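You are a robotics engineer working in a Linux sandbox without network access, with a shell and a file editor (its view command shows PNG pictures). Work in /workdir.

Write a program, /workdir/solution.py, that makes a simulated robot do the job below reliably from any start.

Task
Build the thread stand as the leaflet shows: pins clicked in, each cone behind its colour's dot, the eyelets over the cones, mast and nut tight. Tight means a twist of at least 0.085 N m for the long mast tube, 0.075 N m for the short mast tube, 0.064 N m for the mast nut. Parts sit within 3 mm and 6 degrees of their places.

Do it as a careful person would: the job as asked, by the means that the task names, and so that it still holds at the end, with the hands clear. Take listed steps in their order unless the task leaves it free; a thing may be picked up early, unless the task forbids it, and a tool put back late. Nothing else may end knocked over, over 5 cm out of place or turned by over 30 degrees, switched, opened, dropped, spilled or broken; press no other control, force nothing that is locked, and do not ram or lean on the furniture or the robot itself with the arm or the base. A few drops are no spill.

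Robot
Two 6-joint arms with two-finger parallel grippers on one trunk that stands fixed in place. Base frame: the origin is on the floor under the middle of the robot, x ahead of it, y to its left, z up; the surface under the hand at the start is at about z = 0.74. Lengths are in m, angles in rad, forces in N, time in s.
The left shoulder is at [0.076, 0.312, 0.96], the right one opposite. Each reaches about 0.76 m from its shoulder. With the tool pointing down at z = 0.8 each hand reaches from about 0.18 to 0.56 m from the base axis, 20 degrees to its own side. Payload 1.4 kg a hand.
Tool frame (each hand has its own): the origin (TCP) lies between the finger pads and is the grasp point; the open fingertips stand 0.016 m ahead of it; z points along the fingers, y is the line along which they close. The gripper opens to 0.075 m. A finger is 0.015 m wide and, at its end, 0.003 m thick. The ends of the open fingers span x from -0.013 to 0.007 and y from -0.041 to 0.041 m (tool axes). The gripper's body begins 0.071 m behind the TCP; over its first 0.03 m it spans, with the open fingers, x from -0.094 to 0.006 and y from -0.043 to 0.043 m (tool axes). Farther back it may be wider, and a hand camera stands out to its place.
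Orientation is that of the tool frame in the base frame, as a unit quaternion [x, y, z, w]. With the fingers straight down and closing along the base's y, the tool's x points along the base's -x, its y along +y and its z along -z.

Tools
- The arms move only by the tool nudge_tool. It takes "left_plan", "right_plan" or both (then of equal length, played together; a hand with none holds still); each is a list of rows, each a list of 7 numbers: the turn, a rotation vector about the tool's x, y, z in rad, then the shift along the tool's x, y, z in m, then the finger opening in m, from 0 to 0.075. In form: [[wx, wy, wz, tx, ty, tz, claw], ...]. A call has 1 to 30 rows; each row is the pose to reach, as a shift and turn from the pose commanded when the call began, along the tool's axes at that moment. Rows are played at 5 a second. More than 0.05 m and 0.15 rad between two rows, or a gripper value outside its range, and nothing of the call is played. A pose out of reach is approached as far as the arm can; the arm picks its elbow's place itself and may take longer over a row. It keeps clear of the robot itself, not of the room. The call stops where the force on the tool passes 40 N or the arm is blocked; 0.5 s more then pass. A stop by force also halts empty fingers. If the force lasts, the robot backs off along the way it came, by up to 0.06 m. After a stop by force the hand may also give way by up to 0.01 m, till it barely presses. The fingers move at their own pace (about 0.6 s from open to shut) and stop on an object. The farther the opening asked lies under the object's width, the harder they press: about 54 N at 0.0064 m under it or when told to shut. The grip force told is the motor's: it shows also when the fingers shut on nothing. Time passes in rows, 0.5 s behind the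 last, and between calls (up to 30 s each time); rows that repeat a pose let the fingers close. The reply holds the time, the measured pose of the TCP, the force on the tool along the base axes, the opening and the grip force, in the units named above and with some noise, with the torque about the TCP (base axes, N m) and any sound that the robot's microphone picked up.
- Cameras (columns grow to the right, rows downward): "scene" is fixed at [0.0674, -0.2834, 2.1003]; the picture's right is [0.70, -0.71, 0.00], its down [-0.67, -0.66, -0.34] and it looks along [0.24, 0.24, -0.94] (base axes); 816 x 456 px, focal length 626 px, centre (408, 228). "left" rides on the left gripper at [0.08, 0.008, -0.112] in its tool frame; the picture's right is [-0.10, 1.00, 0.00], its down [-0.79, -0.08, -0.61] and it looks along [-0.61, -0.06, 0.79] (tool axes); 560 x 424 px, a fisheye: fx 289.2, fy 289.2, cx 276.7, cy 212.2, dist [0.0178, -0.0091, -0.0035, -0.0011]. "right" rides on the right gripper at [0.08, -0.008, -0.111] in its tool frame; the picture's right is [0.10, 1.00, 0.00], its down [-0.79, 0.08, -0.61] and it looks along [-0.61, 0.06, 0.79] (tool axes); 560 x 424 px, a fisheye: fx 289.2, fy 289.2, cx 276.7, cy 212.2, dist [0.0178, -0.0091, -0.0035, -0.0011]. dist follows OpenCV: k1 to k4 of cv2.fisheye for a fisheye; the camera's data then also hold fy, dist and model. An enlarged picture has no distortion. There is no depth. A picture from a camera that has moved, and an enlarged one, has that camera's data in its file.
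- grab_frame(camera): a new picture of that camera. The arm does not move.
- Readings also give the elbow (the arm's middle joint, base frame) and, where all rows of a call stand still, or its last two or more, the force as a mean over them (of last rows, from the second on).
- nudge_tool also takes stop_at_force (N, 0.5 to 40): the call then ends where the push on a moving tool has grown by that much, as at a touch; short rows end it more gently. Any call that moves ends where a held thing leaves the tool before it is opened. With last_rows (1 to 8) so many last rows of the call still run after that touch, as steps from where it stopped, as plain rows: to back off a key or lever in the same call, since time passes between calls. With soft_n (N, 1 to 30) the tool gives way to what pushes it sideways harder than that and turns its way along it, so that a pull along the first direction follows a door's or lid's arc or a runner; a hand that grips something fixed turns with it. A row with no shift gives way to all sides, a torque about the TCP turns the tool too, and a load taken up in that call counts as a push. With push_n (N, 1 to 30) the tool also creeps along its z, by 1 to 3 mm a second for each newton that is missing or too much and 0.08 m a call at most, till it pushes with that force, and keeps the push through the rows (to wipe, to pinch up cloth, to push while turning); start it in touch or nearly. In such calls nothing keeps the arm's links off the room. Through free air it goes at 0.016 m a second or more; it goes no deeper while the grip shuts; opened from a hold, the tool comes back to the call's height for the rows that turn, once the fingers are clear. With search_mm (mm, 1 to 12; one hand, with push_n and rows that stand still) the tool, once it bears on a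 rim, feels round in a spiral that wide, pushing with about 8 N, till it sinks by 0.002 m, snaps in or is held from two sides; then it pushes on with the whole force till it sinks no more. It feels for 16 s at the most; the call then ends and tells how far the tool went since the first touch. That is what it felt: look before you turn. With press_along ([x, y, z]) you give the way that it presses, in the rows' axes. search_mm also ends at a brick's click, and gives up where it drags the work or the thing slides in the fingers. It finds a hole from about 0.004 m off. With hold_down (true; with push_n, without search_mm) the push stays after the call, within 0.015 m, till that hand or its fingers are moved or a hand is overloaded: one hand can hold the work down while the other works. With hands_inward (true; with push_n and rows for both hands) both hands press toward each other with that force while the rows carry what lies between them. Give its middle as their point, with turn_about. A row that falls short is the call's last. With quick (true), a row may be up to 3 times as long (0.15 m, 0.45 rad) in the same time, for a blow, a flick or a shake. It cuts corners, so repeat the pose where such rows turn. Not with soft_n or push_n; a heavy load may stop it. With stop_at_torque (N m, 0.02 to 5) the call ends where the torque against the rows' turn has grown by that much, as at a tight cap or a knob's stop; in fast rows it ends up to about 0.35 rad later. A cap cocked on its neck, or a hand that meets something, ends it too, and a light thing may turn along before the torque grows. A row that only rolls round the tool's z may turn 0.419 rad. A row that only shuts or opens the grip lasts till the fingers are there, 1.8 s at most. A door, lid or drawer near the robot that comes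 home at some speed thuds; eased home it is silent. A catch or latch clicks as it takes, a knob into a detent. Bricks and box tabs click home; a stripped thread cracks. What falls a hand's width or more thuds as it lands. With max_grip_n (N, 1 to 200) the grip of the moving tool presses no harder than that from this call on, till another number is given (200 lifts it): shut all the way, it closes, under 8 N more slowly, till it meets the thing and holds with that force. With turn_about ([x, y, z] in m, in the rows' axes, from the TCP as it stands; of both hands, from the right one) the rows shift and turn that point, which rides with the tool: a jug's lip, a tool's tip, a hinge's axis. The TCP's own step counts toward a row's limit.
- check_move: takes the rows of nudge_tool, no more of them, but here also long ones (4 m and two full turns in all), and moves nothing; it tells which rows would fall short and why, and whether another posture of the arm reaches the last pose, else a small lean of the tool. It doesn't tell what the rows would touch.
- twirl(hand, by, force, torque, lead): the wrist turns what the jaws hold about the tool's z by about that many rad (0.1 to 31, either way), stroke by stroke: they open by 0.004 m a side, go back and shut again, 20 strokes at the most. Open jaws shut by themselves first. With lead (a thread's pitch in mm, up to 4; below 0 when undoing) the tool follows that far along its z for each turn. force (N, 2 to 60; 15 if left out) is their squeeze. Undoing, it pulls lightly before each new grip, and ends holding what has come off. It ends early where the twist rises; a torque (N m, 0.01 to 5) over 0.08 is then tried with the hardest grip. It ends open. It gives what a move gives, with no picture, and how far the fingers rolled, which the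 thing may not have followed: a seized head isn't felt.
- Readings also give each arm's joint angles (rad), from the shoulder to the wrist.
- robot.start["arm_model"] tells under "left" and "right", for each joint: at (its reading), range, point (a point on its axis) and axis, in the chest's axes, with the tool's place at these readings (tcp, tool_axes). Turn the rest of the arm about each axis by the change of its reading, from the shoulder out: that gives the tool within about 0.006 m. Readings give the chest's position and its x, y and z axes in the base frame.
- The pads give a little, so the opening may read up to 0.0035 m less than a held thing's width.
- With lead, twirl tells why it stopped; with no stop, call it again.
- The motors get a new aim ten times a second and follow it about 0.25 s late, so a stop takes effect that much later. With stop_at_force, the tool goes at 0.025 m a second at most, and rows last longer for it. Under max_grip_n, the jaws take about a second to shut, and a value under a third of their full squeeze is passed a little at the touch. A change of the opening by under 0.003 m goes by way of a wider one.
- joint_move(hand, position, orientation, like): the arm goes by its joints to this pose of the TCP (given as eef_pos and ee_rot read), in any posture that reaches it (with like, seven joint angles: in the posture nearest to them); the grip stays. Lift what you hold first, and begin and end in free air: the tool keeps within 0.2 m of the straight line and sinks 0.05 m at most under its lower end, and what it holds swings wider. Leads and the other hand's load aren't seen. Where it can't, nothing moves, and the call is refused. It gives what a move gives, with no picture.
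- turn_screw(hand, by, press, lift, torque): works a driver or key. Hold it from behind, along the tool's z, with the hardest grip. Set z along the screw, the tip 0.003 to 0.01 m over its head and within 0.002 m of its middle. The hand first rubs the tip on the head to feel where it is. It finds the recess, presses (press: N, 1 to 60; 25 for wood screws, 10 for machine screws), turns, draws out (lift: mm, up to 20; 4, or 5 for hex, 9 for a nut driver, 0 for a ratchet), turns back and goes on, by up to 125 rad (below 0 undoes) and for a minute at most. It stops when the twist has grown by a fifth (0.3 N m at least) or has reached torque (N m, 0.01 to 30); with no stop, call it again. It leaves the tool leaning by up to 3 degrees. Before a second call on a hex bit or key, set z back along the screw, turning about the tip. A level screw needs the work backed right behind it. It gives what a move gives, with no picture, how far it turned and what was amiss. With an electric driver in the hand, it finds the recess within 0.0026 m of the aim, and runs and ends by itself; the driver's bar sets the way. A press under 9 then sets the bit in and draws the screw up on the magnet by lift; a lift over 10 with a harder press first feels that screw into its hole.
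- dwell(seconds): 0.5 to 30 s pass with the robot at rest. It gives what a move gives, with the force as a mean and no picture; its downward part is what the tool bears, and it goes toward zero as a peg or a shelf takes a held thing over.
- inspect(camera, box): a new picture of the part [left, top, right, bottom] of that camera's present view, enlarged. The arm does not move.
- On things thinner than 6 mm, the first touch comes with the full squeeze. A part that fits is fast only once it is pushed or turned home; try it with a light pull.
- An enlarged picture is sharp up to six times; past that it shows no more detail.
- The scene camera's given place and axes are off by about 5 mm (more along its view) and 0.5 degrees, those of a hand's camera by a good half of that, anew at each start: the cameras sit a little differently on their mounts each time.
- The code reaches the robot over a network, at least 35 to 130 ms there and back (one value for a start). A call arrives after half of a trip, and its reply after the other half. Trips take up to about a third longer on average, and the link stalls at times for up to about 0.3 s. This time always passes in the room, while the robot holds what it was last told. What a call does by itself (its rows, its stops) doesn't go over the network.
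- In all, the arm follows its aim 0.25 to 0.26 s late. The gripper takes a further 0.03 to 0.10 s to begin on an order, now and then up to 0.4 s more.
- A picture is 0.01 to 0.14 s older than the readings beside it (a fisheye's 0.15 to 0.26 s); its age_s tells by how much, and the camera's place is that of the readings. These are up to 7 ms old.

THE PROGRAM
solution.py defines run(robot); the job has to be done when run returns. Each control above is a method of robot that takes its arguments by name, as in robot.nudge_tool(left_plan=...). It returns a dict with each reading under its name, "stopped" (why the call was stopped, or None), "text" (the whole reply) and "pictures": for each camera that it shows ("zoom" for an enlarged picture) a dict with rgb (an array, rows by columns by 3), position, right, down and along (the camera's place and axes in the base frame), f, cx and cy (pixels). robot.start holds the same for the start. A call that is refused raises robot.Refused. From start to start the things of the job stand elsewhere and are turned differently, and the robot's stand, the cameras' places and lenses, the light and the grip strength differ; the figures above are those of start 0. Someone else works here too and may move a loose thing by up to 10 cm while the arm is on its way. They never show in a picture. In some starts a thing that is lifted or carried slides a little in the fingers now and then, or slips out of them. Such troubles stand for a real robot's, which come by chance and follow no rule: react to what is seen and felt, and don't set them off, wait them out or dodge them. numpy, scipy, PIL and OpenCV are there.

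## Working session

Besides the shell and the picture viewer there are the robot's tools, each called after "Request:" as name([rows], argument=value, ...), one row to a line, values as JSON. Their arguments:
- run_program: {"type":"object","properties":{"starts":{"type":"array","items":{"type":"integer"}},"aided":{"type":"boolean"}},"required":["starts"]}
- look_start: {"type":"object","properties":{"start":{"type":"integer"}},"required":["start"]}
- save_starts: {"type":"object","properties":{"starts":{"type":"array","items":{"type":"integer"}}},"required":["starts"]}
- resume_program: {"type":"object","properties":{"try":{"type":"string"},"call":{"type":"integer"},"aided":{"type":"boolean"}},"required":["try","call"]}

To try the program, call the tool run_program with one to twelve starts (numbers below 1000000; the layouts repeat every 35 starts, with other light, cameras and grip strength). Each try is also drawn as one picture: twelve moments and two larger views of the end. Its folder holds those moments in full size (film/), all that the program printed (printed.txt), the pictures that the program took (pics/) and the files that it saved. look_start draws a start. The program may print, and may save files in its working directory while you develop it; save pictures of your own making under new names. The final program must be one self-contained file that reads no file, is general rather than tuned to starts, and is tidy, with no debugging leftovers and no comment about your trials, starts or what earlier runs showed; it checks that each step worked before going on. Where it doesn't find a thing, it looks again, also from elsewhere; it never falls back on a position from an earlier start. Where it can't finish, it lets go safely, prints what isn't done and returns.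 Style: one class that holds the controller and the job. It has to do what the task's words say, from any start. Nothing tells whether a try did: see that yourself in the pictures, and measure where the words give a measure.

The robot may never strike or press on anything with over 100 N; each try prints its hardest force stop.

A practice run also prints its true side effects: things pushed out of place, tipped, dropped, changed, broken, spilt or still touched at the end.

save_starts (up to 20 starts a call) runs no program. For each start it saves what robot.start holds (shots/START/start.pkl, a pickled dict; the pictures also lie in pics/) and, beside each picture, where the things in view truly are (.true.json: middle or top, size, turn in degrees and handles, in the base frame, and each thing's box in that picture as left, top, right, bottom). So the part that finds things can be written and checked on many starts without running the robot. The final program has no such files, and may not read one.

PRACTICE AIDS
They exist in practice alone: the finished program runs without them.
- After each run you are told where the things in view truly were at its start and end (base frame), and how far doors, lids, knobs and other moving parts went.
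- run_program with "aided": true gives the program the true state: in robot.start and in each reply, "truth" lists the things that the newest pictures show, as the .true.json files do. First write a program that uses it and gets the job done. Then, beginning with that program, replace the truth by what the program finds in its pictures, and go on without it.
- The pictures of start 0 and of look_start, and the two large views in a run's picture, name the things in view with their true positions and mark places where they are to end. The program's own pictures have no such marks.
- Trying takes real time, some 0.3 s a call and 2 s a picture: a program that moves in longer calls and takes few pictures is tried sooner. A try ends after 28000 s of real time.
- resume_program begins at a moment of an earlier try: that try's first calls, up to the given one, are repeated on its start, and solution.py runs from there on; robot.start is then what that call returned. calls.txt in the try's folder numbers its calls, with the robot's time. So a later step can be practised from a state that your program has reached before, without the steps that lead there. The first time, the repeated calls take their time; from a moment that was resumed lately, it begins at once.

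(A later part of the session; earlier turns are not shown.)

```bash
cd /workdir; sed -n 1,330p src/m_class.py
```

```text
# ---------------------------------------------------------------- the arm's errors and bulk

FIT_SPREAD = np.r_[np.array([8, 1, 1, 3, 2, 2]) * DEG, [0.06] * 3, [0.0015] * 3, [0.35 * DEG] * 3, [0.012] * 3]
STIFFNESS = np.array([200, 200, 200, 12, 12, 12])
LINK_RADIUS, FAR = 0.045, 0.03
TABLE_HEIGHT = 0.74


def true_frames(arm, q, fit):
    """Where the tool and the camera truly are at these read joint angles, by a fit of the arm's errors."""
    tool = shifted(arm.root, fit[6:9]) @ forward(arm.links, q + joint_errors(arm, q, fit)) @ pose(fit[9:12])
    return tool, tool @ pose(turn=spin(fit[12:15])) @ arm.eye


def joint_errors(arm, q, fit):
    """Fixed offsets, and sag that grows with each pitch joint's lever to the hand's weight."""
    tool, chain = forward(arm.links, q, joints=True)
    lever = (chain[..., 3:4, :] + 0.06 * tool[..., None, :3, 2] - chain[..., :3, :])[..., :2]
    errors = np.zeros(np.shape(q)) + fit[:6]
    errors[..., 1:4] += (0.015 + fit[15:18]) * (lever[..., 0] * np.cos(q[..., :1]) + lever[..., 1] * np.sin(q[..., :1]))
    return errors


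def fit_errors(arm):
    """The arm's errors that best explain all its sightings of the plate's marks.
    The pattern within a picture counts for more than its place, which the joints' play blurs."""
    q = np.array([s.q for s in arm.sightings])
    owner = np.concatenate([[k] * len(s.points) for k, s in enumerate(arm.sightings)])
    points, seen = (np.vstack([getattr(s, name) for s in arm.sightings]) for name in ('points', 'rays'))
    weights = (np.eye(len(owner)) - 0.82 * (owner[:, None] == owner) / np.bincount(owner)[owner]) / 0.001

    def misses(scaled):
        cameras = true_frames(arm, q, scaled * FIT_SPREAD)[1][owner]
        due = unit(np.einsum('nij,ni->nj', cameras[:, :3, :3], points - cameras[:, :3, 3]))
        return np.r_[(weights @ (due - seen)).ravel(), scaled]

    return least_squares(misses, arm.fit / FIT_SPREAD, loss='soft_l1', f_scale=3, max_nfev=25).x * FIT_SPREAD


def information(arm, q):
    """What a sighting of the plate's marks from each of some postures tells about the arm's errors."""
    seen = np.array([unit(carry(inverse(true_frames(arm, q, arm.fit + step * FIT_SPREAD)[1]), MARKS)) for step in 1e-3 * np.eye(19, 18)])
    slopes = (seen[:18] - seen[18]).reshape(18, len(q), 3 * len(MARKS)) / (1e-3 * 0.004)
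    return np.einsum('anm,bnm->nab', slopes, slopes)


def pushing(arm, q, point, force):
    """The angles that the soft joints have to aim at, for a point on the tool to push straight down with a force."""
    heights = carry(forward(arm.links, q + 1e-4 * np.eye(7, 6)), point)[:, 2]
    return q - force * (heights[:6] - heights[6]) / 1e-4 / STIFFNESS


def base_of(arm):
    """The robot's base frame, by where an arm's shoulder turns out to be."""
    return swung(shifted(arm.root, arm.fit[6:9]), carry(arm.root, arm.links.foot) + arm.fit[6:9], arm.fit[0])


def link_balls(arm, q):
    """Points along the arm from the elbow to the wrist."""
    chain = carry(arm.root, forward(arm.links, q, joints=True)[1]) + arm.fit[6:9]
    return np.clip(1 - np.abs(np.subtract.outer([0.5, 1, 1.25, 1.5, 1.75, 2, 3, 4], range(5))), 0, 1) @ chain


# ---------------------------------------------------------------- the controller and the job

class ThreadStandBuilder:

    def __init__(self, robot):
        self.robot = robot
        self.reply = start = robot.start
        chest = pose(start['chest position'], np.array(start['chest axes']).T)
        self.arms = {}
        for side in SIDES:
            model, lens = start['arm_model'][side], view_of(start['pictures'][side])
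            tool = chest @ pose(model['tcp'], Rotation.from_matrix(np.array(model['tool_axes']).T).as_matrix())
            mount = inverse(tool) @ lens.told
            self.arms[side] = Record(links=links_of(start, side), root=pose([-0.4, 0, TABLE - TABLE_HEIGHT]), fit=np.zeros(18),
                                     sightings=[], lens=lens, mount=mount, eye=mount, eye_shifts=[], masks={},
                                     aim=tool, trim=np.zeros(3), opening=OPEN, held=None, barred=[])
        self.plate, self.base = np.eye(4), None
        self.stud = Record(kind='stud', colour=None, frame=pose(STUD), seat=pose(STUD))
        self.parts = [self.stud] + [Record(kind=kind, colour=colour, frame=None, seat=None, home=None, doubted=None) for kind, colour in KIT]
        self.fixtures = [BENCH.cloud]
        self.leaflet = ANY_LEAFLET / 1000
        self.first_views = []
        self.searching = True
        self.clicks = 0
        self.slipped = False

    # ------------------------------------------------------------ readings

    def call(self, name, **arguments):
        reply = getattr(self.robot, name)(**arguments)
        if 'left_eef_pos' in reply:
            self.reply = reply
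        self.clicks += any(sound in str(reply.get('heard')) for sound in ('snap', 'click'))
        self.slipped |= 'left the tool' in str(reply.get('stopped'))
        return reply

    def read(self, side):
        return pose(self.reply[side + '_eef_pos'], Rotation.from_quat(self.reply[side + '_ee_rot']).as_matrix())

    def gap(self, side):
        return self.reply[side + '_finger_gap']

    def to_true(self, side, read):
        arm = self.arms[side]
        return true_frames(arm, backward(arm.links, read)[0], arm.fit)[0]

    def joints_for(self, side, tool):
        """The joint angles to be read where the tool truly has these poses, and the room to their limits."""
        arm = self.arms[side]
        q, room = backward(arm.links, inverse(shifted(arm.root, arm.fit[6:9])) @ tool @ pose(-arm.fit[9:12]))
        q = q - joint_errors(arm, q, arm.fit)
        return q, np.minimum(room, np.minimum(q - arm.links.limits[:, 0], arm.links.limits[:, 1] - q).min(axis=-1))

    def tool(self, side):
        return self.to_true(side, self.read(side))

    def aim(self, side):
        """Where a hand's present command is meant to bring it."""
        return shifted(self.to_true(side, self.arms[side].aim), -self.arms[side].trim)

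    def frame_of(self, part):
        for side, arm in self.arms.items():
            if arm.held is part:
                return self.tool(side) @ part.grip
        return part.frame if part.seat is None else self.plate @ part.seat

    def known(self, skip=()):
        """The shape and pose of each part whose place is known."""
        return [(SHAPES[part.kind], self.frame_of(part)) for part in self.parts
                if part.frame is not None and not any(part is one for one in skip)]

    # ------------------------------------------------------------ moving

    def commands(self, side, poses):
        """The poses to ask for, so that the tool comes to these true ones."""
        arm = self.arms[side]
        return forward(arm.links, self.joints_for(side, shifted(np.reshape(poses, (-1, 4, 4)), arm.trim))[0])

    def rows(self, side, commands, opening):
        steps = inverse(self.arms[side].aim) @ np.array(commands)
        return np.c_[spin_of(steps[:, :3, :3]), steps[:, :3, 3], np.full(len(steps), opening)]

    def play(self, side, poses, opening=None, pace=0.2, **options):
        """Takes the tool through true poses with the fingers at one opening. True if nothing stopped it.
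        pace is the most that one of the big joints may turn in a row."""
        arm = self.arms[side]
        arm.opening = arm.opening if opening is None else opening
        rows = []
        for ends in itertools.pairwise([arm.aim, *self.commands(side, poses)]):
            (distance, angle), swing = apart(*ends), np.ptp(backward(arm.links, np.array(ends))[0][:, :4], axis=0).max()
            count = max(1, int(np.ceil(max(distance / 0.049, angle / 0.147, min(swing, 1) / pace))))
            rows.extend(between(*ends, np.arange(1, count + 1) / count))
        while rows:
            plan = self.rows(side, rows[:30], arm.opening)
            count = int(np.argmax(np.r_[np.linalg.norm(plan[:, :3], axis=1), 9] > 2.8))
            reply = self.call('nudge_tool', **{side + '_plan': plan[:count].tolist()}, **options)
            arm.aim, rows = rows[count - 1], rows[count:]
            distance, angle = apart(arm.aim, self.read(side))
            if reply['stopped'] or ('out of reach' in reply['text'] and (distance > 0.005 or angle > 2 * DEG)):
                arm.aim = self.read(side)
                return False
        return True

    def make_up(self, side, tool, gains):
        """Trims the coming commands by a share of what the soft joints have left over, at the fingers or at the foot of what they hold."""
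        arm = self.arms[side]
        point = arm.held.grip[:3, 3] if arm.held else np.zeros(3)
        miss = carry(tool, point) - carry(self.tool(side), point)
        arm.trim = np.clip(arm.trim + gains * miss.clip(-0.008, 0.008), -0.015, 0.015)
        return np.linalg.norm(miss)

    def steer(self, side, tool, gains=0.7):
        """Goes to a pose near by and comes to rest there. Gives how far off it is."""
        return self.make_up(side, tool, gains) if self.play(side, [tool] * 2) else np.inf

    def close_in(self, side, tool, stand_off):
        """Brings the open fingers along their length to a pose. True if nothing was in their way."""
        trim = self.arms[side].trim
        for step, back in enumerate((*np.arange(stand_off - 0.008, 0.002, -0.009), 0, 0, 0)):
            miss = self.steer(side, tool @ pose(-back * UP))
            if miss > (0.007 if step > 1 else 0.02):
                self.arms[side].trim = trim
                return False
            if back == 0 and miss < 0.001:
                break
        return True

    # ------------------------------------------------------------ keeping clear

    def surroundings(self, side, skip=(), alone=False, berth=0.025):
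        """What a hand has to keep clear of, as balls and big solids. The other arm is given a berth; alone leaves it out."""
        arm, other = self.arms[side], self.arms[OTHER[side]]
        clouds = self.fixtures + [carry(frame, shape.cloud) for shape, frame in self.known([arm.held, *skip])]
        balls = [np.pad(np.vstack(clouds), ((0, 0), (0, 1)))]
        if not alone:
            links = link_balls(other, backward(other.links, other.aim)[0])
            balls += [np.c_[carry(self.aim(OTHER[side]), HAND_BALLS[:, :3]), HAND_BALLS[:, 3] + berth],
                      np.c_[links, np.full(len(links), LINK_RADIUS + berth)]]
        solids = [*GROUND, WALL, faces_of(1000 * self.leaflet), *self.trunk(side)]
        solids += [UNSEEN] * self.searching
        return Record(centres=np.vstack(balls)[:, :3].T.copy(), radii=np.vstack(balls)[:, 3], few=np.vstack([balls[0][::19], *balls[1:]]),
                      solids=np.array(solids))

    def trunk(self, side):
        return solids_at(TRUNK.solids, base_of(self.arms[side]) if self.base is None else self.base)

    def clearance(self, side, tools, gap, around, load=None):
        """How near the arm comes to anything at each of these poses, up to FAR; load is a held part."""
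        solids, corners = gripper(gap).solids, gripper(gap).corners
        if load:
            solids = np.vstack([solids, solids_at(SHAPES[load.kind].solids, load.grip)])
            corners = np.vstack([corners, carry(load.grip, SHAPES[load.kind].cloud[::3])])
        low, high = corners.min(axis=0)[:, None] - FAR, corners.max(axis=0)[:, None] + FAR
        links = link_balls(self.arms[side], self.joints_for(side, tools)[0])
        rooms = np.minimum(outside(around.solids, carry(tools, corners)).min(axis=1) + 0.003,
                           (cdist(links.reshape(-1, 3), around.few[:, :3]) - around.few[:, 3]).reshape(len(tools), -1).min(axis=1) - LINK_RADIUS)
        for k in np.flatnonzero(rooms > -0.002):
            local = tools[k, :3, :3].T @ (around.centres - tools[k, :3, 3:])
            near = np.maximum(low - local, local - high).max(axis=0) < around.radii
            rooms[k] = min(rooms[k], (outside(solids, local[:, near].T) - around.radii[near]).min(initial=FAR))
        return np.minimum(rooms, FAR)

    def way_to(self, side, goal, gap):
        """Poses that lead through free air to a goal, round whatever is in the way; None if there are none."""
        arm = self.arms[side]
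        ends, load = np.array([self.aim(side), goal]), arm.held
        first, last = self.joints_for(side, ends)[0]
        crowded, tight = (self.clearance(side, ends, gap, self.surroundings(side, alone=alone), load) - 0.002 for alone in (False, True))
        around = self.surroundings(side, berth=0.025 + min(0, (crowded - tight.clip(max=0.012)).min()))

        def poses(q):
            return true_frames(arm, q, arm.fit)[0]

        def leg(a, b, step):
            distance, angle = apart(*poses(np.array([a, b])))
            count = int(max(distance / 0.045, angle / 0.135, np.abs(b - a).max() / 0.16) / step) + 1
            return poses(np.linspace(a, b, count + 1)[1:])

        def free(a, b):
            tools = leg(a, b, 0.35)
            away = np.linalg.norm(tools[:, None, :3, 3] - ends[:, :3, 3], axis=2)
            needed = np.minimum(tight + 0.6 * away, tight.clip(0, 0.012) + 0.15 * away).min(axis=1).clip(max=0.022)
            return all((self.clearance(side, tools[k::5], gap, around, load) >= needed[k::5]).all() for k in range(min(5, len(tools))))

        def vias(end, count):
            shifts = [up * UP - back * end[:3, 2] for up in (0, 0.03, 0.06, 0.1, 0.15, 0.22) for back in (0, 0.05, 0.1)]
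            tools = [shifted(end, np.array(shifts[1:]))]
            if count:
                random = np.random.default_rng(1)
                places = end[:3, 3] + random.normal([-0.05, 0, 0.1], [0.07, 0.1, 0.06], (count, 3))
                tools.append(pose(places, spin(random.normal(0, 0.4, (count, 3))) @ end[:3, :3]))
            q, room = self.joints_for(side, np.vstack(tools))
            return list(q[room > 0.02])

        for count in (0, 30, 150):
            outs, ins, known = [first] + vias(ends[0], count), [last] + vias(ends[1], count), {}
            ways = sorted(itertools.product(range(len(outs)), range(len(ins))), key=lambda way: sum(
                np.abs(b - a).max() + 0.1 * np.any(a != b) for a, b in itertools.pairwise([first, outs[way[0]], ins[way[1]], last])))
            for i, j in ways:
                legs = ((('out', i), first, outs[i]), ((i, j), outs[i], ins[j]), (('in', j), ins[j], last))
                legs = [(key, a, b) for key, a, b in legs if np.any(a != b)]
                if all(known[key] if key in known else known.setdefault(key, free(a, b)) for key, a, b in legs[::2] + legs[1:2]):
                    return [tool for _, a, b in legs for tool in (*leg(a, b, 1), poses(b))] or [goal]
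                if len(known) > 400:
                    break
        return None

    def travel(self, side, goal, opening=None):
        """Takes the hand through free air to a pose. True if it got there."""
        way = self.way_to(side, goal, max(self.gap(side), opening or 0))
        arrived = way is not None and self.play(side, way, opening)
        if arrived:
            self.make_up(side, goal, 0.4)
        return arrived

    def park(self, side, opening=None):
        """Takes a hand out of the way, high up on its own side."""
        rest = self.to_true(side, pose([0.27, 0.37 * SIGN[side], 1.04], leaning(0.2 * SIGN[side], 0.2)))
        for _ in range(4):
            if apart(self.aim(side), rest)[0] < 0.02 or self.travel(side, rest, opening):
                return
            self.play(side, shifted(self.tool(side), 0.025 * UP))
        raise RuntimeError('the %s hand could not get out of the way' % side)

    # ------------------------------------------------------------ looking

    def place_view(self, view):
        arm = self.arms[view.side]
        view.tool, view.pose = true_frames(arm, view.q, arm.fit)
        if view.bend is not None:
            view.free = view.past_hand * unhidden(view, view.pose, self.trunk(view.side))
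        return view

    def take(self, side, box=None):
        """A picture from a hand's camera, whole or enlarged, with the pose that it was truly taken from."""
        arm = self.arms[side]
        if box is None:
            view = view_of(self.call('grab_frame', camera=side)['pictures'][side])
        else:
            view = view_of(self.call('inspect', camera=side, box=[int(round(v)) for v in box])['pictures']['zoom'])
        view.side, view.past_hand = side, self.free_mask(side)
        view.q = backward(arm.links, view.told @ inverse(arm.mount))[0]
        return self.place_view(view)

    def zoom(self, side, points, margin=20):
        """An enlarged picture that shows these points."""
        arm = self.arms[side]
        pixels = to_pixels(arm.lens, carry(inverse(self.tool(side) @ arm.eye), np.reshape(points, (-1, 3))))
        size = np.array(arm.lens.rgb.shape[1::-1])
        low = np.clip(pixels.min(axis=0) - margin, 0, size - 30)
        return self.take(side, [*low, *np.clip(pixels.max(axis=0) + margin, low + 30, size)])

    def free_mask(self, side):
        """Which pixels of a hand's camera see past its own gripper."""
        arm, gap = self.arms[side], round(self.gap(side) / 0.003) * 0.003
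        if gap not in arm.masks:
            arm.masks[gap] = unhidden(arm.lens, arm.eye, gripper(gap).solids[:8])
        return arm.masks[gap]

    def screens(self, side, skip=(), own=True):
        """The solids that may hide something from a hand's camera."""
        other = OTHER[side]
        return np.vstack([solids_at(gripper(self.gap(side)).solids[:7 * own], self.tool(side)), self.trunk(side),
                          solids_at(gripper(self.gap(other)).solids, self.tool(other))]
                         + [solids_at(shape.solids, frame) for shape, frame in self.known(skip)])
```

```bash
cd /workdir; sed -n 331,600p src/m_class.py
```

```text
    def outlooks(self, side, middles, dips, reaches, step=15):
        """Reachable tool poses from which the camera has a point in the clear part of its picture."""
        heading, dip, reach = (grid.ravel() for grid in np.meshgrid(np.arange(-150, 151, step) * DEG, np.array(dips) * DEG, reaches))
        eyes = np.reshape(middles, (-1, 1, 3)) - reach[:, None] * leaning(heading, np.pi / 2 - dip)[:, :, 2]
        turns = leaning(heading, np.pi / 2 - dip - 18 * DEG)
        tools = pose(eyes - turns @ self.arms[side].eye[:3, 3], turns).reshape(-1, 4, 4)
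        return tools[self.joints_for(side, tools)[1] > 0.08]

    def in_sight(self, side, tools, points):
        """For each tool pose and each point, whether the camera would show it past the gripper."""
        arm = self.arms[side]
        local = carry(inverse(tools @ arm.eye), points)
        shown = (sample(self.free_mask(side), to_pixels(arm.lens, local)) > 0.99) & (local[..., 2] > 0.05)
        for row, eye in zip(shown, (tools @ arm.eye)[:, :3, 3]):
            row[row] = ~blocked(self.trunk(side), eye, points[row], 0.005)[:, 0]
        return shown

    def go_to_best(self, side, tools, costs, suits=lambda tool: True):
        """Takes a hand to the cheapest of some poses that is clear and suits. Gives that pose's number, or None."""
        around, failures = self.surroundings(side), 0
        for k in np.argsort(costs):
            if costs[k] == np.inf or failures == 3:
                break
            if self.clearance(side, tools[k:k + 1], self.gap(side), around)[0] > 0.02 and suits(tools[k]):
                if self.travel(side, tools[k]):
                    return k
                failures += 1
        return None

    def journey(self, side, tools):
        """How far the joints have to turn for each of these poses."""
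        arm = self.arms[side]
        return np.abs(self.joints_for(side, tools)[0] - backward(arm.links, arm.aim)[0]).max(axis=-1)

    def look_at(self, sides, points, skip=(), eyes=(), dips=(35, 50, 65, 80, 100)):
        """Takes one of some hands to where its camera shows all of some points, and from another direction than
        from the given eyes. Gives that hand, or None."""
        middle, options = np.mean(points, axis=0), []
        for side in sides:
            tools = self.outlooks(side, middle, dips, np.array([0.19, 0.23, 0.28, 0.34]) + 0.7 * np.ptp(points, axis=0).max() ** 1.5)
            sights = middle - (tools @ self.arms[side].eye)[:, :3, 3]
            alike = np.max((unit(sights) @ unit(middle - np.reshape(eyes, (-1, 3))).T) ** 2, axis=1, initial=0)
            costs = 2 * alike + 3 * np.linalg.norm(sights, axis=1) + 0.1 * self.journey(side, tools)
            options.append((side, tools, np.where(self.in_sight(side, tools, points).all(axis=1), costs, np.inf)))
        for side, tools, costs in sorted(options, key=lambda option: option[2].min(initial=np.inf)):
            if len(sides) > 1:
                self.park(OTHER[side])
            screens, eye = self.screens(side, skip, own=False), self.arms[side].eye[:3, 3]
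            if self.go_to_best(side, tools, costs, lambda tool: not blocked(screens, carry(tool, eye), points, 0.004).any()) is not None:
                return side
        return None

    # ------------------------------------------------------------ getting to know the arms and the table

    def find_fingertips(self, view):
        """Learns from a picture of the open fingers how the camera really sits on the hand."""
        arm = self.arms[view.side]
        fit = fit_shape(FINGERTIPS, np.eye(4), [(Record(rgb=view.rgb, f=view.f, bend=view.bend, centre=view.centre, pose=arm.mount), [])], slides(0.003, 0.003, 0.003))
        if fit.share > 0.7:
            arm.eye_shifts.append(fit.frame[:3, 3])
            arm.eye = shifted(arm.mount, -np.median(arm.eye_shifts, axis=0))

    def learn_from(self, view):
        """Fits the arm's errors anew if the view shows the plate's marks."""
        arm = self.arms[view.side]
        if len(arm.eye_shifts) < 3:
            self.find_fingertips(view)
        marks, pixels = match_marks(self.place_view(view))
        if len(marks) >= 5:
            arm.sightings.append(Record(q=view.q, points=MARKS[marks], rays=local_rays(view, pixels)))
            arm.fit = fit_errors(arm)
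        return view

    def find_plate(self, side):
        """Looks about until the plate shows, and makes its frame the one that this arm works in."""
        arm = self.arms[side]
        for middle in ((0.03, 0), (0.03, 0.15), (0.03, -0.15), (-0.1, 0), (0.15, 0), (0.03, 0.3), (0.03, -0.3)):
            tools = self.outlooks(side, [*middle, 0], (55, 65), (0.33, 0.38))
            if self.go_to_best(side, tools, np.abs(tools[:, 0, 1]) + 3 * tools[:, 0, 3]) is not None:
                view = self.take(side)
                plate = plate_in(view, 0.0)
                if plate is not None:
                    for one in (arm, self.arms[OTHER[side]]):
                        one.root = one.root if one.sightings else inverse(plate) @ one.root
                    return self.learn_from(view)
        raise RuntimeError('the base plate is not to be seen')

    def calibrate(self, side):
        """Looks at the plate's marks in postures as unlike as can be, to learn where the hand truly is."""
        arm = self.arms[side]
        views = [self.find_plate(side)]
        for _ in range(12):
            if len(arm.sightings) >= 8:
                break
            middles = list(itertools.product([-0.018], (-0.15, -0.06, 0, 0.06, 0.15), (0, 0.06)))
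            tools = self.outlooks(side, middles, (22, 33, 45, 60, 75), (0.21, 0.27, 0.33))
            tools = tools[self.in_sight(side, tools, MARKS).all(axis=1)]
            so_far = np.eye(18) + information(arm, np.array([view.q for view in views])).sum(axis=0)
            gains = np.linalg.slogdet(so_far + information(arm, self.joints_for(side, tools)[0]))[1]
            if self.go_to_best(side, tools, 0.1 * self.journey(side, tools) - gains) is not None:
                views.append(self.learn_from(self.take(side)))
        if len(arm.sightings) < 4:
            raise RuntimeError("the %s camera does not make out the plate's marks" % side)
        return views

    def survey(self, cells, views=(), times=3, most=16, learn=False):
        """Takes pictures until each of some places has been seen from several directions."""
        views, middles = list(views), cells[np.unique(np.rint(cells[:, :2] / 0.11), axis=0, return_index=True)[1]]

        def sights(eyes, shown):
            ways = cells - eyes[:, None]
            return unit(ways) * (shown & (np.linalg.norm(ways, axis=2) < 0.45) & (unit(ways)[..., 2] < -0.55))[..., None]

        def worth(ways, earlier):
            return np.linalg.norm(ways, axis=-1) * np.clip((1 - np.einsum('...nd,vnd->...nv', ways, earlier).max(axis=-1)) / 0.08, 0, 1)

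        options = {}
        for side in SIDES:
            tools = self.outlooks(side, middles, (50, 62, 75), (0.28, 0.34), 30)
            tools = tools[tools[:, 2, 3] > 0.16]
            options[side] = tools, sights((tools @ self.arms[side].eye)[:, :3, 3], self.in_sight(side, tools, cells))
        for _ in range(most):
            earlier, need = np.zeros((1, len(cells), 3)), np.full(len(cells), float(times))
            for view in views:
                ways = sights(view.pose[None, :3, 3], sample(view.free, project(view, cells)[None]) > 0.99)
                earlier, need = np.vstack([earlier, ways]), np.maximum(need - worth(ways[0], earlier), 0)
            gains = {side: worth(ways, earlier) @ need / (1 + 0.1 * self.journey(side, tools)) for side, (tools, ways) in options.items()}
            side = max(SIDES, key=lambda side: gains[side].max(initial=0) * (1.3 if views and views[-1].side == side else 1))
            tools, ways = options[side]
            if gains[side].max(initial=0) < 0.04 * len(cells):
                break
            self.park(OTHER[side])
            k = self.go_to_best(side, tools, np.where(gains[side] > 0.02 * len(cells), -gains[side], np.inf))
            if k is None:
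                options[side] = tools[:0], ways[:0]
            else:
                views.append(self.learn_from(self.take(side)) if learn else self.take(side))
        return [self.place_view(view) for view in views]

    def find_trunk(self):
        """Settles where the robot's trunk is, by looking over its front edge with both cameras."""
        base, sights = np.mean([base_of(arm) for arm in self.arms.values()], axis=0), []
        base[2, 3] = TABLE - TABLE_HEIGHT
        for side in SIDES[::-1]:
            self.park(OTHER[side])
            if self.travel(side, base @ pose([0.21, 0.12 * SIGN[side], 1.0], leaning(0, 0))):
                self.play(side, [self.aim(side)] * 2)
                view = self.take(side)
                view.free = view.past_hand
                sights.append((view, []))
        fit = fit_shape(TRUNK, base, sights, slides(0.008))
        print('trunk', len(sights), mm(base[:3, 3]), mm(fit.frame[:3, 3]), round(fit.share, 2), round(fit.seen))  #DBG
        self.base = fit.frame if fit.share > 0.3 else base

    def take_stock(self):
        """Gets to know both arms, looks over the table and finds every part."""
        views = []
        for side in SIDES:
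            self.park(OTHER[side])
            views += self.calibrate(side)
        self.find_trunk()
        self.first_views = views = self.survey(table_cells(0.04), views, times=4, learn=True)
        edge = find_leaflet(views)
        if edge is not None:
            self.leaflet = carry(edge, LEAFLET / 1000)
        self.search(views, table_cells(0.005))
        for part in self.parts[1:]:
            for place in HANDLING[part.kind].rests:
                part.home = part.frame
                self.fixtures.append(carry(part.frame, [*place, 0]) * [1, 1, 0] + BOARD * UP + SHAPES['rest'].cloud)

    def candidates(self, kind, colour, count, views, cells, fallen=False):
        """Where some pictures seem to show a kind of part, apart from the parts whose places are known."""
        known = [carry(frame, piece) for shape, frame in self.known() for piece in shape.pieces]
        if kind == 'arm':
            found = find_arm(views, cells, known, fallen)
        elif fallen:
            found = find_fallen(kind, views, self.first_views, cells, known)
        elif hasattr(SHAPES[kind], 'shaft'):
            found = find_rods(kind, views, cells, known, count)
        else:
            found = find_blobs(kind, colour or 'dark', views, cells, known, count)
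        leaflet = faces_of(1000 * self.leaflet)[None]
        return sorted((one for one in found if outside(leaflet, one.frame[:3, 3]) > 0), key=lambda one: -one.score)

    def look_closer(self, part, frame):
        """Looks from near by and from several sides at what may be a part. Gives the best fit of its outline."""
        shape, sides, views, sights = SHAPES[part.kind], SIDES, [], []
        middle, fallen = carry(frame, shape.middle), hasattr(shape, 'shaft') and frame[2, 2] < 0.99
        for _ in range(3):
            side = self.look_at(sides, carry(frame, shape.middle + np.outer([-0.3, 0.3], shape.span)), (), [view.pose[:3, 3] for view in views])
            if side:
                sides = [side]
                views.append(self.take(side))
                sights.append(self.sight(side, part, frame, middle + circle(8, 0.08 if fallen else 0.5 * shape.span.min() + 0.012)))
        if fallen:
            best = fit_fallen(shape, frame, [(view, screens) for view, (_, screens) in zip(views, sights)], sights)
        else:
            found = self.candidates(part.kind, part.colour, 1, views, table_cells(0.004, middle, 0.13 if part.kind == 'arm' else 0.02))
            best = fit_closely(part, [frame, *(one.frame for one in found)], sights)
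            if found and hasattr(shape, 'finned'):
                best.frame, best.share = best.frame if best.share > 0.28 else found[0].frame, max(best.share, found[0].score - 0.17)
        print('    closer', sides, len(sights), '%s %d %.2f %s' % (mm(carry(best.frame, shape.middle)), np.arccos(min(1, best.frame[2, 2])) / DEG, best.share, self.tr(part, best.frame)))  #DBG
        return best

    def find(self, part, views, cells, dismissed):
        """Gives a part the pose of the likeliest candidate that bears a closer look; so too the like parts that are missing."""
        shape, lost = SHAPES[part.kind], [one for one in self.missing() if (one.kind, one.colour) == (part.kind, part.colour)]
        rounds = [False] if part.home is None else [True] if part.kind == 'arm' else [False, True]
        for one in (one for fallen in rounds if lost for one in self.candidates(part.kind, part.colour, len(lost) + 5, views, cells, fallen)):
            middle, room = carry(one.frame, shape.middle), 0.7 * shape.span.min() + 0.004
            taken = [carry(frame, other.middle) for other, frame in self.known()]
            if lost and one.score > FAINT and np.linalg.norm(taken + dismissed - middle, axis=1).min() > room:
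                print('   cand', part.kind, part.colour, np.round(middle * 1000), round(np.degrees(np.arccos(min(1, one.frame[2, 2])))), round(one.score, 2), self.tr(part, one.frame))  #DBG
                if one.score < SURE or one.frame[2, 2] < 0.99 or views is not self.first_views:
                    fit = self.look_closer(part, one.frame)
                    one = Record(frame=settled(shape, fit.frame) if fit.share > 0.28 else one.frame, score=one.score + (fit.share - 0.2) * (fit.seen > 20))
                if one.score < LIKELY or np.linalg.norm(taken - carry(one.frame, shape.middle), axis=1).min() < room:
                    dismissed.append(middle)
                else:
                    lost.pop().frame = one.frame

    def search(self, views, cells):
        """Finds every part whose place is not known, taking more pictures for as long as one is missing."""
        for attempt in range(5):
            for part in {(part.kind, part.colour): part for part in self.missing()}.values():
                self.find(part, views, cells, [])
                for view in views + self.first_views:
                    view.maps.clear()
            if not self.missing():
                self.searching = False
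                return
            cells = table_cells(0.005)
            views = self.survey(table_cells(0.04), views if attempt % 2 == 0 else (), times=4 + attempt // 2)
        raise RuntimeError('a %s is not to be found' % self.missing()[0].kind)

    def find_again(self, part, place):
        """Looks for a part that is not where it was thought to be, first round that place."""
        part.frame = part.seat = None
        for side in SIDES:
            self.park(side, OPEN)
        self.searching = True
        self.search(self.survey(table_cells(0.03, place, 0.13)), table_cells(0.005, place, 0.16))

    def keep_watch(self):
        """Looks whether the parts that stand about loose are still where they were, and finds those that are not."""
        for side in SIDES:
            self.park(side, OPEN)
        loose = [part for part in self.parts if part.seat is None and part.kind in ('cone', 'holder')]
        views = [Record(**{**vars(self.take(side)), 'reach': 0.7}) for side in SIDES if loose]
        for part in loose:
            shape, middle = SHAPES[part.kind], carry(part.frame, SHAPES[part.kind].middle)
            others = [carry(frame, piece) for other, frame in self.known([part]) for piece in other.pieces]
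            clear = [view for view in (without(view, others, middle) for view in views) if shown(view, carry(part.frame, shape.hull)).mean() > 0.5]
            score = functools.partial(silhouette_scores, shape, part.colour or 'dark', views=3 * clear)
            print('   watch', part.kind, part.colour, len(clear), round(improve(shape, score, middle, part.frame[:3, 2], 0.004, 0).score, 2), self.tr(part, part.frame))  #DBG
            if clear and improve(shape, score, middle, part.frame[:3, 2], 0.004, 0).score < FAINT and self.look_closer(part, part.frame).share < FAINT:
                self.find_again(part, middle)

    def missing(self):
        return [part for part in self.parts if part.frame is None]
```

```bash
cd /workdir; cat src/d_finding.py
```

```text
# ---------------------------------------------------------------- finding parts in pictures

HUES = {'yellow': (0.22, -1.15), 'green': (-0.55, -0.48), 'red': (1.15, 0.0), 'blue': (-0.47, 0.36)}


def layer(view, name):
    """A map of a view: its lightness, its glints, the run of its edges, its dark things or those of a colour."""
    if name not in view.maps:
        light = np.log(cv2.GaussianBlur(np.float32(view.rgb), (0, 0), 0.7) + 12)
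        hue = light[..., ::2] - light[..., 1:2]
        if name == 'light':
            value = light.mean(axis=2)
        elif name == 'glint':
            specks = cv2.morphologyEx(light.mean(axis=2), cv2.MORPH_TOPHAT, cv2.getStructuringElement(cv2.MORPH_ELLIPSE, (9, 9)))
            value = cv2.GaussianBlur(cv2.dilate(np.tanh(specks / 0.2), np.ones((3, 3), np.uint8)), (0, 0), 1.0)
        elif name == 'grain':
            down, right = np.gradient(light, axis=(0, 1))
            moments = np.stack([right ** 2 - down ** 2, 2 * right * down, right ** 2 + down ** 2], axis=2).mean(axis=3)
            moments = cv2.GaussianBlur(moments, (0, 0), 1.2)
            value = moments[..., :2] / (moments[..., 2:] + 0.012 ** 2)
        elif name == 'coarse grain':
            value = cv2.GaussianBlur(layer(view, 'grain'), (0, 0), 3)
        elif name == 'dark':
            value = 6 * hue.mean(axis=2).clip(-0.15, 0.03) - 2 * light.max(axis=2) - 3 * np.maximum(np.linalg.norm(hue, axis=2) - 0.25, 0)
        else:
            share = hue @ [1, 1j] / complex(*HUES[name])
            value = np.clip(2.5 * (share.real - 1.5 * np.abs(share.imag)) - 0.5, 0, 1)
        view.maps[name] = np.float32(value)
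    return view.maps[name]


def without(view, pieces, before=None):
    """A view with some convex pieces, given by their corners, left out of what it shows; or only those before a point."""
    free, eye = np.ones_like(view.free), view.pose[:3, 3]
    for corners in pieces:
        corners = corners[(corners - eye) @ view.pose[:3, 2] > 0.01]
        if len(corners) > 2 and (before is None or np.linalg.norm((corners.mean(axis=0) - eye)[:2]) < np.linalg.norm((before - eye)[:2])):
            cv2.fillConvexPoly(free, cv2.convexHull(np.int32(np.rint(project(view, corners)))), 0)
    return Record(**{**vars(view), 'free': view.free * cv2.erode(free, np.ones((3, 3), np.uint8))})


def shown(view, points):
    """Whether a view shows these points near enough to tell anything about them."""
    sight = points - view.pose[:3, 3]
    free = sample(view.free, project(view, points).reshape(-1, 1, 2)).reshape(points.shape[:-1])
    return (free > 0.99) & (np.linalg.norm(sight, axis=-1) < view.reach) & (sight @ view.pose[:3, 2] > 0.04)


def nearest_views(views, point, most):
    return sorted((view for view in views if shown(view, point[None])[0]), key=lambda view: np.linalg.norm(view.pose[:3, 3] - point))[:most]


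def pooled(views, points, measure):
    """The mean of a measure over the views that show each point. What only one view speaks for counts little."""
    values, weights = np.zeros((2, len(views) + 1, len(points)))
    for k, view in enumerate(views):
        rows = np.flatnonzero(shown(view, points))
        if len(rows):
            values[k, rows], weights[k, rows] = measure(view, rows)
            weights[k] *= np.minimum(0.3 / np.linalg.norm(points - view.pose[:3, 3], axis=1), 1.5)
    weights[(values * weights).argmax(axis=0), np.arange(len(points))] *= 0.3
    return (values * weights).sum(axis=0) / (weights.sum(axis=0) + 0.3)


def circle(count, radius=1.0):
    angles = np.arange(count) * 2 * np.pi / count
    return radius * np.c_[np.cos(angles), np.sin(angles), 0 * angles]


def peaks(points, votes, spacing, least, most):
    """The numbers of the points with most votes, each some way off the ones before."""
    found, votes = [], votes.copy()
    while len(found) < most and votes.max(initial=0) > least:
        found.append(int(np.argmax(votes)))
        votes[np.linalg.norm(points - points[found[-1]], axis=1) < spacing] = 0
    return found


def blob_votes(views, name, points, inner, outer):
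    """How much each point looks like the middle of a dark or coloured blob whose size lies between two radii."""
    def measure(view, rows):
        middle = project(view, points[rows])[:, None]
        scale = view.f / np.linalg.norm(points[rows] - view.pose[:3, 3], axis=1)[:, None, None]
        within = sample(layer(view, name), middle + scale * circle(6, inner)[:, :2]).mean(axis=1)
        round_it = np.sort(sample(layer(view, name), middle + scale * circle(12, outer)[:, :2]), axis=1)[:, 7]
        return np.clip(within - round_it, 0, 1), 1
    return pooled(views, points, measure)


def side_scores(shape, frames, views, heights):
    """How well the two sides of a rod's shaft show at some heights along it, for each of many poses."""
    lines = carry(frames, np.outer(heights, UP))

    def measure(view, rows):
        pixels = project(view, lines[rows])
        run = pixels[:, -1] - pixels[:, 0]
        normal = unit(run[:, ::-1] * [1, -1])
        half = (shape.shaft[1] * view.f / np.linalg.norm(lines[rows] - view.pose[:3, 3], axis=2))[..., None] * normal[:, None]
        double = np.c_[normal[:, 0] ** 2 - normal[:, 1] ** 2, 2 * normal[:, 0] * normal[:, 1]][:, None]
        one, two = ((sample(layer(view, 'grain'), pixels + sign * half) * double).sum(axis=2) for sign in (1, -1))
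        free = sample(view.free, pixels)
        value = ((0.25 * (one + two) + 0.5 * np.minimum(one, two)) * free).sum(axis=1) / (free.sum(axis=1) + 1e-6)
        return np.maximum(value, 0), free.mean(axis=1) * np.minimum(np.linalg.norm(run, axis=1) / 30, 1)
    return pooled(views, lines.mean(axis=1), measure)


def standing_scores(shape, views, frames):
    """How well a standing rod's sides and the glint of its tip show, for each of many poses."""
    tips = carry(frames, (shape.height - 0.002) * UP)
    glints = pooled(views, tips, lambda view, rows: (sample(layer(view, 'glint'), project(view, tips[rows, None]))[:, 0], 1))
    return np.sqrt(glints * side_scores(shape, frames, views, np.linspace(0.017, shape.shaft[0] - 0.004, 7)))


def fallen_scores(shape, views, frames):
    """How well a rod's sides show and then end where they should, for each of many poses; nothing where it could not rest so."""
    length, radius = shape.shaft
    points, steep = carry(frames, np.outer([0.004, length / 2, length - 0.004], UP)), np.abs(frames[:, 2, 2])
    lift = (points[..., 2] - ground_at(points)).min(axis=1) - np.where(steep > 0.7, 0.004, radius)
    rests = np.clip([1.6 - lift / 0.015, 2 + lift / 0.004, (np.abs(steep - 0.66) - 0.2) / 0.08], 0, 1).prod(axis=0)
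    within = side_scores(shape, frames, views, np.linspace(0.004, length - 0.004, 9))
    return rests * np.maximum(within - 0.6 * side_scores(shape, frames, views, [-0.02, -0.008, length + 0.008, length + 0.02]), 0)


def edge_axes(views, points):
    """For each point, the direction in space that agrees best with the run of the edges round it in all views."""
    moments = np.zeros((len(points), 3, 3))
    for view in views:
        rows = shown(view, points)
        pixels = project(view, points[rows])
        grain = sample(layer(view, 'coarse grain'), pixels[:, None])[:, 0] @ [1, 1j]
        ahead = pixels + np.c_[-np.sin(np.angle(grain) / 2), np.cos(np.angle(grain) / 2)]
        normals = unit(np.cross(rays(view, pixels), rays(view, ahead))) * np.abs(grain)[:, None]
        moments[rows] += normals[:, :, None] * normals[:, None]
    return np.linalg.eigh(moments)[1][..., 0]


def silhouette_scores(shape, name, frames, views):
    """How well a round shape's silhouette parts something dark or coloured from the ground, for each of many poses."""
    corners = carry(frames, shape.hull)

    def measure(view, rows):
        pixels = project(view, corners[rows])
        hull = np.take_along_axis(pixels, (pixels @ circle(16)[:, :2].T).argmax(axis=1)[..., None], axis=1)
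        sides = np.roll(hull, -1, axis=1) - hull
        rim = np.concatenate([hull + share * sides for share in (0.25, 0.75)], axis=1)
        outward = np.tile(unit(sides[..., ::-1] * [1, -1]), (1, 2, 1))
        step = np.clip(0.0018 * view.f / np.linalg.norm(corners[rows, 0] - view.pose[:3, 3], axis=1), 1.6, 4)[:, None, None]
        beyond, within, deep = (sample(layer(view, name), places) for places in (
            rim + step * outward, rim - step * outward, 0.5 * (rim + pixels.mean(axis=1, keepdims=True))))
        lengths = np.tile(np.linalg.norm(sides, axis=2), (1, 2))
        weights = lengths * sample(view.free, rim + step * outward)
        value = 0.6 * np.tanh(1.5 * (within - beyond)) + 0.4 * np.tanh(1.5 * (deep - beyond))
        return (value * weights).sum(axis=1) / (weights.sum(axis=1) + 1e-6), weights.sum(axis=1) / lengths.sum(axis=1)
    return pooled(views, carry(frames, shape.middle), measure)


def bore_scores(shape, frames, views):
    """How well the dark bore shows in the end that faces the camera, for each of many poses."""
    def measure(view, rows):
        facing = (unit(view.pose[:3, 3] - frames[rows, :3, 3]) * frames[rows, :3, 2]).sum(axis=1)
        low, high = (np.vstack([circle(4, 0.4 * radius), circle(8, radius + 0.0014)]) + height * UP
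                     for radius, height in zip(shape.bores, (0, shape.height)))
        points = np.where(facing[:, None, None] > 0, carry(frames[rows], high), carry(frames[rows], low))
        light = sample(layer(view, 'light'), project(view, points))
        return np.tanh((np.sort(light[:, 4:], axis=1)[:, :5].mean(axis=1) - light[:, :4].mean(axis=1)) / 0.25), facing ** 2
    return pooled(views, carry(frames, shape.middle), measure)


def strokes(count, radius, height, way, *faces):
    """A ring of short lines (mm): each one's middle, its run and the two faces that show it, given outward, onward and upward."""
    axes = np.stack([circle(count), np.cross(UP, circle(count)), np.tile(UP, (count, 1))], axis=1)
    return np.array([np.divide([radius, 0, height], 1000), np.divide(way, 1000), *faces]) @ axes


FLANK = (1, 0, 0.25)
FINS = np.vstack([*(strokes(12, 17.5 - 0.12 * height, height, (-1.2, 0, 10), FLANK, FLANK) for height in (8, 18, 28)),
                  strokes(20, 19, 1, (0, 12, 0), FLANK, -UP), strokes(8, 4.8, 0, (0, 6, 0), -UP, -UP),
                  strokes(8, 5, 34, (0, 6, 0), UP, UP), strokes(12, 11, 34, (6, 0, 0), UP, UP)])


def fin_scores(shape, frames, views):
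    """How well the edges in pictures run as a holder's fins and rims do, whatever lies behind it, for each of many poses."""
    def measure(view, rows):
        sights = unit(carry(inverse(frames[rows]), view.pose[:3, 3])[:, None] - FINS[:, 0])
        facing = np.einsum('nsd,sfd->nsf', sights, FINS[:, 2:]).max(axis=2)
        pixels = project(view, carry(frames[rows], FINS[:, 0]))
        run = (project(view, carry(frames[rows], FINS[:, 0] + 0.2 * FINS[:, 1])) - pixels) @ [1, 1j]
        lengths = np.abs(run) * np.clip(4 * facing, 0, 1)
        weights, value = lengths * sample(view.free, pixels), -(sample(layer(view, 'grain'), pixels) @ [1, 1j] * np.exp(-2j * np.angle(run))).real
        return (value * weights).sum(axis=1) / (weights.sum(axis=1) + 1e-9), weights.sum(axis=1) / lengths.sum(axis=1)
    return pooled(views, carry(frames, shape.middle), measure)


def blob_scores(shape, name, views, frames):
    """How well a dark or coloured round part shows, for each of many poses."""
    silhouette, bore = silhouette_scores(shape, name, frames, views), bore_scores(shape, frames, views)
    if hasattr(shape, 'finned'):
        return 0.7 * fin_scores(shape, frames, views) + 0.3 * silhouette + 0.15 * bore
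    return 0.75 * silhouette + 0.25 * bore


def floating(shape, places, axes):
    """Poses of a round shape with its middle at some places and its axis along some ways."""
    places, axes = np.broadcast_arrays(places, unit(axes))
    across = unit(np.cross([0.01, 1, 0.013], axes))
    turns = np.stack([across, np.cross(axes, across), axes], axis=-1)
    return pose(places - turns @ shape.middle, turns)


def resting(shape, places, axes):
    """Such poses, raised or lowered until the shape touches the ground."""
    frames = floating(shape, places, axes)
    points = carry(frames, np.vstack([shape.cloud[::2], *shape.pieces]))
    return shifted(frames, (ground_at(points) - points[..., 2]).max(axis=-1)[..., None] * UP)


def lying(shape, frame):
    """The pose in which a rod comes to rest on its side, there and in that heading: of all slopes, the one with its middle lowest."""
    frames = resting(shape, carry(frame, shape.middle), unit(frame[:3, 2] * [1, 1, 0]) + np.outer(np.arange(-9, 10) * 0.043, UP))
    return frames[carry(frames, shape.middle)[:, 2].argmin()]


def upended(shape, frame):
    """A round part's pose with its two ends changed round."""
    return frame @ pose(getattr(shape, 'shaft', [shape.height])[0] * UP, about(0, np.pi))


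def settled(shape, frame):
    """A measured pose of a stubby part, brought to rest on the ground; upright where it leans only a little on level ground."""
    if not hasattr(shape, 'hull'):
        return frame
    level = np.ptp(ground_at(carry(frame, shape.hull))) == 0
    rest = resting(shape, carry(frame, shape.middle), UP if level and frame[2, 2] > 0.97 else frame[:3, 2])
    return rest if level else shifted(frame, UP * np.clip(rest[2, 3] - frame[2, 3], -0.003, 0.003))


def improve(shape, score, place, axis, spread, lean, put=resting):
    """Improves a round part's pose by trying ever smaller changes of its place and of its axis."""
    random = np.random.default_rng(0)
    best = np.r_[place, axis]
    for size in (1, 0.6, 0.35, 0.2):
        tries = best + size * random.normal(size=(150, 6)) * np.repeat([spread, lean], 3)
        best = tries[np.argsort(score(put(shape, tries[:, :3], tries[:, 3:])))[-6:]].mean(axis=0)
    frame = put(shape, best[:3], best[3:])
    return Record(frame=frame, score=score(frame[None])[0])


def blob_poses(shape, name, views, place):
    """The likely poses of a dark or coloured round part near a place. Any but the upright one has to fit clearly better."""
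    score = functools.partial(blob_scores, shape, name, views)
    standing = improve(shape, score, place, UP, 0.006, 0)
    places = carry(standing.frame, shape.middle) + np.random.default_rng(0).normal(size=(40, 3)) * (0.002 + 0.08 * shape.height)
    axes = np.vstack([circle(count, np.sin(tilt)) + np.cos(tilt) * UP
                      for tilt, count in ((0.3, 8), (0.55, 8), (np.pi / 2 + shape.taper, 20), (np.pi, 1))])
    scores = score(resting(shape, places, axes[:, None]).reshape(-1, 4, 4)).reshape(len(axes), -1)
    others = [improve(shape, score, places[scores[k].argmax()], axes[k], 0.001 + 0.04 * shape.height, 0.1) for k in peaks(axes, scores.max(axis=1), 0.45, 0, 4)]
    level = np.ptp(ground_at(carry(standing.frame, shape.hull))) == 0
    return [standing] + [Record(frame=one.frame, score=one.score - 0.03) for one in others if one.frame[2, 2] < 0.98 or not level]


def find_blobs(kind, name, views, cells, known, most):
    """The likeliest poses of cones of a colour, or of dark holders or nuts."""
    shape = SHAPES[kind]
    radius, points = shape.corners[:, 0].max(), cells + 0.4 * shape.height * UP
    votes = blob_votes([without(view, known) for view in views], name, points, 0.35 * radius, max(1.5 * radius, 0.6 * shape.height))
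    return [one for k in peaks(points, votes, 1.8 * radius, 0.3, most)
            for one in blob_poses(shape, name, [without(view, known, points[k]) for view in nearest_views(views, points[k], 8)], points[k])]


def find_rods(kind, views, cells, known, most):
    """The likeliest poses of pins or tubes that stand on the ground, or on top of a rest."""
    shape, found, feet = SHAPES[kind], [], np.vstack([cells, cells + 0.012 * UP])
    votes = standing_scores(shape, [without(view, known) for view in views], pose(feet)) * np.repeat([1, 0.8], len(cells))
    for k in peaks(feet * [1, 1, 0], votes, 0.012, 0.2, most):
        near = [without(view, known, feet[k]) for view in nearest_views(views, feet[k] + shape.middle, 8)]
        rod = improve(shape, functools.partial(standing_scores, shape, near), feet[k] + shape.middle, UP, 0.003, 0, resting if k < len(cells) else floating)
        fit = fit_shape(shape, rod.frame, [(view, []) for view in near], slides(0.0015, 0.0015, 0.001) + tilts(0.015, 0.015))
        found.append(Record(frame=fit.frame, score=0.9 * np.sqrt(rod.score * fit.share)))
    return found


def find_fallen(kind, views, earlier, cells, known):
    """The likeliest poses of a pin or tube that has fallen. What earlier views showed there too is no such thing."""
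    shape, found = SHAPES[kind], []
    views = [without(view, known) for view in views]
    levels = np.array_split(np.vstack([cells + (shape.shaft[1] + height) * UP for height in np.arange(0, 0.06, 0.008)]), 8)
    frames = [floating(shape, points, edge_axes(views, points)) for points in levels]
    votes = np.concatenate([fallen_scores(shape, views, some) - fallen_scores(shape, earlier, some) for some in frames])
    points, frames = np.vstack(levels), np.vstack(frames)
    for k in peaks(points, votes, 0.025, 0.1, 8):
        now, before = (functools.partial(fallen_scores, shape, nearest_views(some, points[k], 8)) for some in (views, earlier))
        rod = improve(shape, now, points[k], frames[k, :3, 2], 0.004, 0.07, floating)
        rod = improve(shape, now, carry(rod.frame, shape.middle), rod.frame[:3, 2], 0.002, 0.04, floating)
        old = improve(shape, before, carry(rod.frame, shape.middle), rod.frame[:3, 2], 0.0005, 0.01, floating)
        found.append(Record(frame=rod.frame, score=0.26 + 0.2 * (rod.score - old.score)))
    return found


def end_scores(shape, frame, sights, steps):
    """How well a rod's ends show in enlarged pictures, for each of some steps along its axis."""
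    scores, total = np.zeros(len(steps)), 10.0
    for view, screens in sights:
        seen = fit_shape(shape, frame, [(view, screens)], [[*0.001 * frame[:3, k], 0, 0, 0] for k in (0, 1)]).frame
        line = outline(shape, seen, view, [])
        ends = np.abs(carry(inverse(seen), line.points)[:, 2] - 0.006 - shape.shaft[0] / 2) > shape.shaft[0] / 2 - 0.009
        if ends.any():
            pixels, normals = project(view, line.points[ends] + np.outer(steps, seen[:3, 2])[:, None]), line.normals[ends]
            hits = edge_strength(view, pixels.reshape(-1, 2), np.tile(normals, (len(steps), 1)), 4, 0)[:, 6:11].max(axis=1)
            weights = line.weights[ends] * (0.5 + np.abs((unit(pixels[1] - pixels[0]) * normals).sum(axis=1)))
            scores, total = scores + maximum_filter1d(hits.reshape(len(steps), -1) @ weights, 3), total + weights.sum()
    return scores / total


def fit_fallen(shape, frame, wide_sights, sights):
    """Fits a fallen rod, on the ground or propped on something: first the line that it lies in, then its ends, either way round."""
    across, steps, fits = unit(np.cross(UP, frame[:3, 2])), np.arange(-0.04, 0.04, 0.001), []
    for aside in (None, -0.006, 0, 0.006)[:4 if lies(frame) else 1]:
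        put = np.array if aside is None else functools.partial(lying, shape)
        moves = slides(0.005, 0.005, 0.004) + tilts(0.07, 0.07) if aside is None else [[*0.003 * across, 0, 0, 0]]
        line = shifted(frame, (aside or 0) * across)
        for size in (1, 0.5):
            line = fit_shape(shape, put(line), wide_sights, size * np.array(moves + tilts(0, 0, 0.09))).frame
        ways = [put(line), put(upended(shape, line))]
        scores = np.array([end_scores(shape, way, sights, steps) for way in ways])
        way, step = np.unravel_index(scores.argmax(), scores.shape)
        fits.append(fit_views(shape, put(ways[way] @ pose(steps[step] * UP)), sights, slides(0.001, 0.001, 0.001) + tilts(0.02, 0.02, 0.02)))
        fits[-1].share += scores.max() - 0.6
    return max(fits, key=lambda fit: fit.share)


def find_arm(views, cells, known, fallen):
    """The likeliest poses of the guide arm, from the colours of its eyelets and the outline of its bar.
    Unless it has fallen, it lies level on its rests."""
    views, lines, found = [without(view, known) for view in views], [], []
    levels = cells + np.outer(np.arange(0.003, 0.04, 0.006), UP)[:, None] if fallen else [cells[cells[:, 2] < 0] + 0.015 * UP]
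    points = np.vstack(levels)
    off_dots = cdist(points, MARKS[:4]).min(axis=1) > 0.011
    spots_of = [points[peaks(points, off_dots * np.concatenate([blob_votes(views, colour, level, 0.004, 0.012) for level in levels]), 0.025, 0.05, 4)]
                for colour in COLOURS]
    for a, b in ((0, 3), (0, 2), (1, 3), (1, 2), (0, 1), (2, 3)):
        for one, two in itertools.product(spots_of[a], spots_of[b]):
            way = (one - two) / (EYELETS[a] - EYELETS[b])[1]
            line = pose(one - way * EYELETS[a, 1], about(2, np.arctan2(-way[0], way[1])) @ about(0, np.arcsin(unit(way)[2])))
            if abs(np.linalg.norm(way) - 1) < 0.1 and abs(way[2]) < 0.45 and all(max(np.divide(apart(line, old), (0.008, 0.1))) > 1 for old in lines):
                lines.append(line)
    lines.sort(key=lambda line: sum(np.linalg.norm(spots - carry(line, hole), axis=1).min(initial=0.015) for spots, hole in zip(spots_of, HOLES)))
    for line, roll in itertools.product(lines[:4], (0, -0.22, 0.22, -0.44, 0.44) if fallen else (0,)):
        frame = line @ pose(turn=about(1, roll)) @ pose(-EYELETS.mean(axis=0))
        fit = fit_shape(SHAPES['arm'], frame, [(view, []) for view in nearest_views(views, frame[:3, 3], 5)],
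                        slides(0.003, 0.003, 0.005) + tilts(0.05 * fallen, 0.05 * fallen, 0.04))
        found.append(Record(frame=fit.frame, score=fit.share))
    return found


def find_leaflet(views):
    """The pose of the leaflet's lower edge, from the line of shadow under it; None where that does not show."""
    xs, ys = np.arange(0.1, 0.3, 0.002), np.arange(-0.42, 0.42, 0.004)
    points = np.stack(np.meshgrid(xs, ys, [TABLE]), axis=-1).reshape(-1, 3)

    def measure(view, rows):
        light = sample(layer(view, 'light'), project(view, points[rows, None] + np.outer([0, -0.009, 0.006], [1, 0, 0])))
        return np.clip((light[:, 1:].min(axis=1) - light[:, 0]) / 0.06, 0, 1), 1

    shadow = np.float32(pooled(views, points, measure)).reshape(len(ys), len(xs))
    x, y, turn = np.mgrid[0.13:0.23:0.003, -0.16:0.16:0.008, -0.3:0.3:0.015].reshape(3, -1)
    frames = pose(np.c_[x, y, np.full(len(x), TABLE)], about(2, turn))
    edges = (carry(frames, np.outer(np.linspace(-0.21, 0.21, 50), [0, 1, 0]))[..., :2] - [xs[0], ys[0]]) / [0.002, 0.004]
    scores = np.concatenate([sample(shadow, some).mean(axis=1) for some in np.array_split(edges, 4)])
    return frames[scores.argmax()] if scores.max() > 0.25 else None
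```

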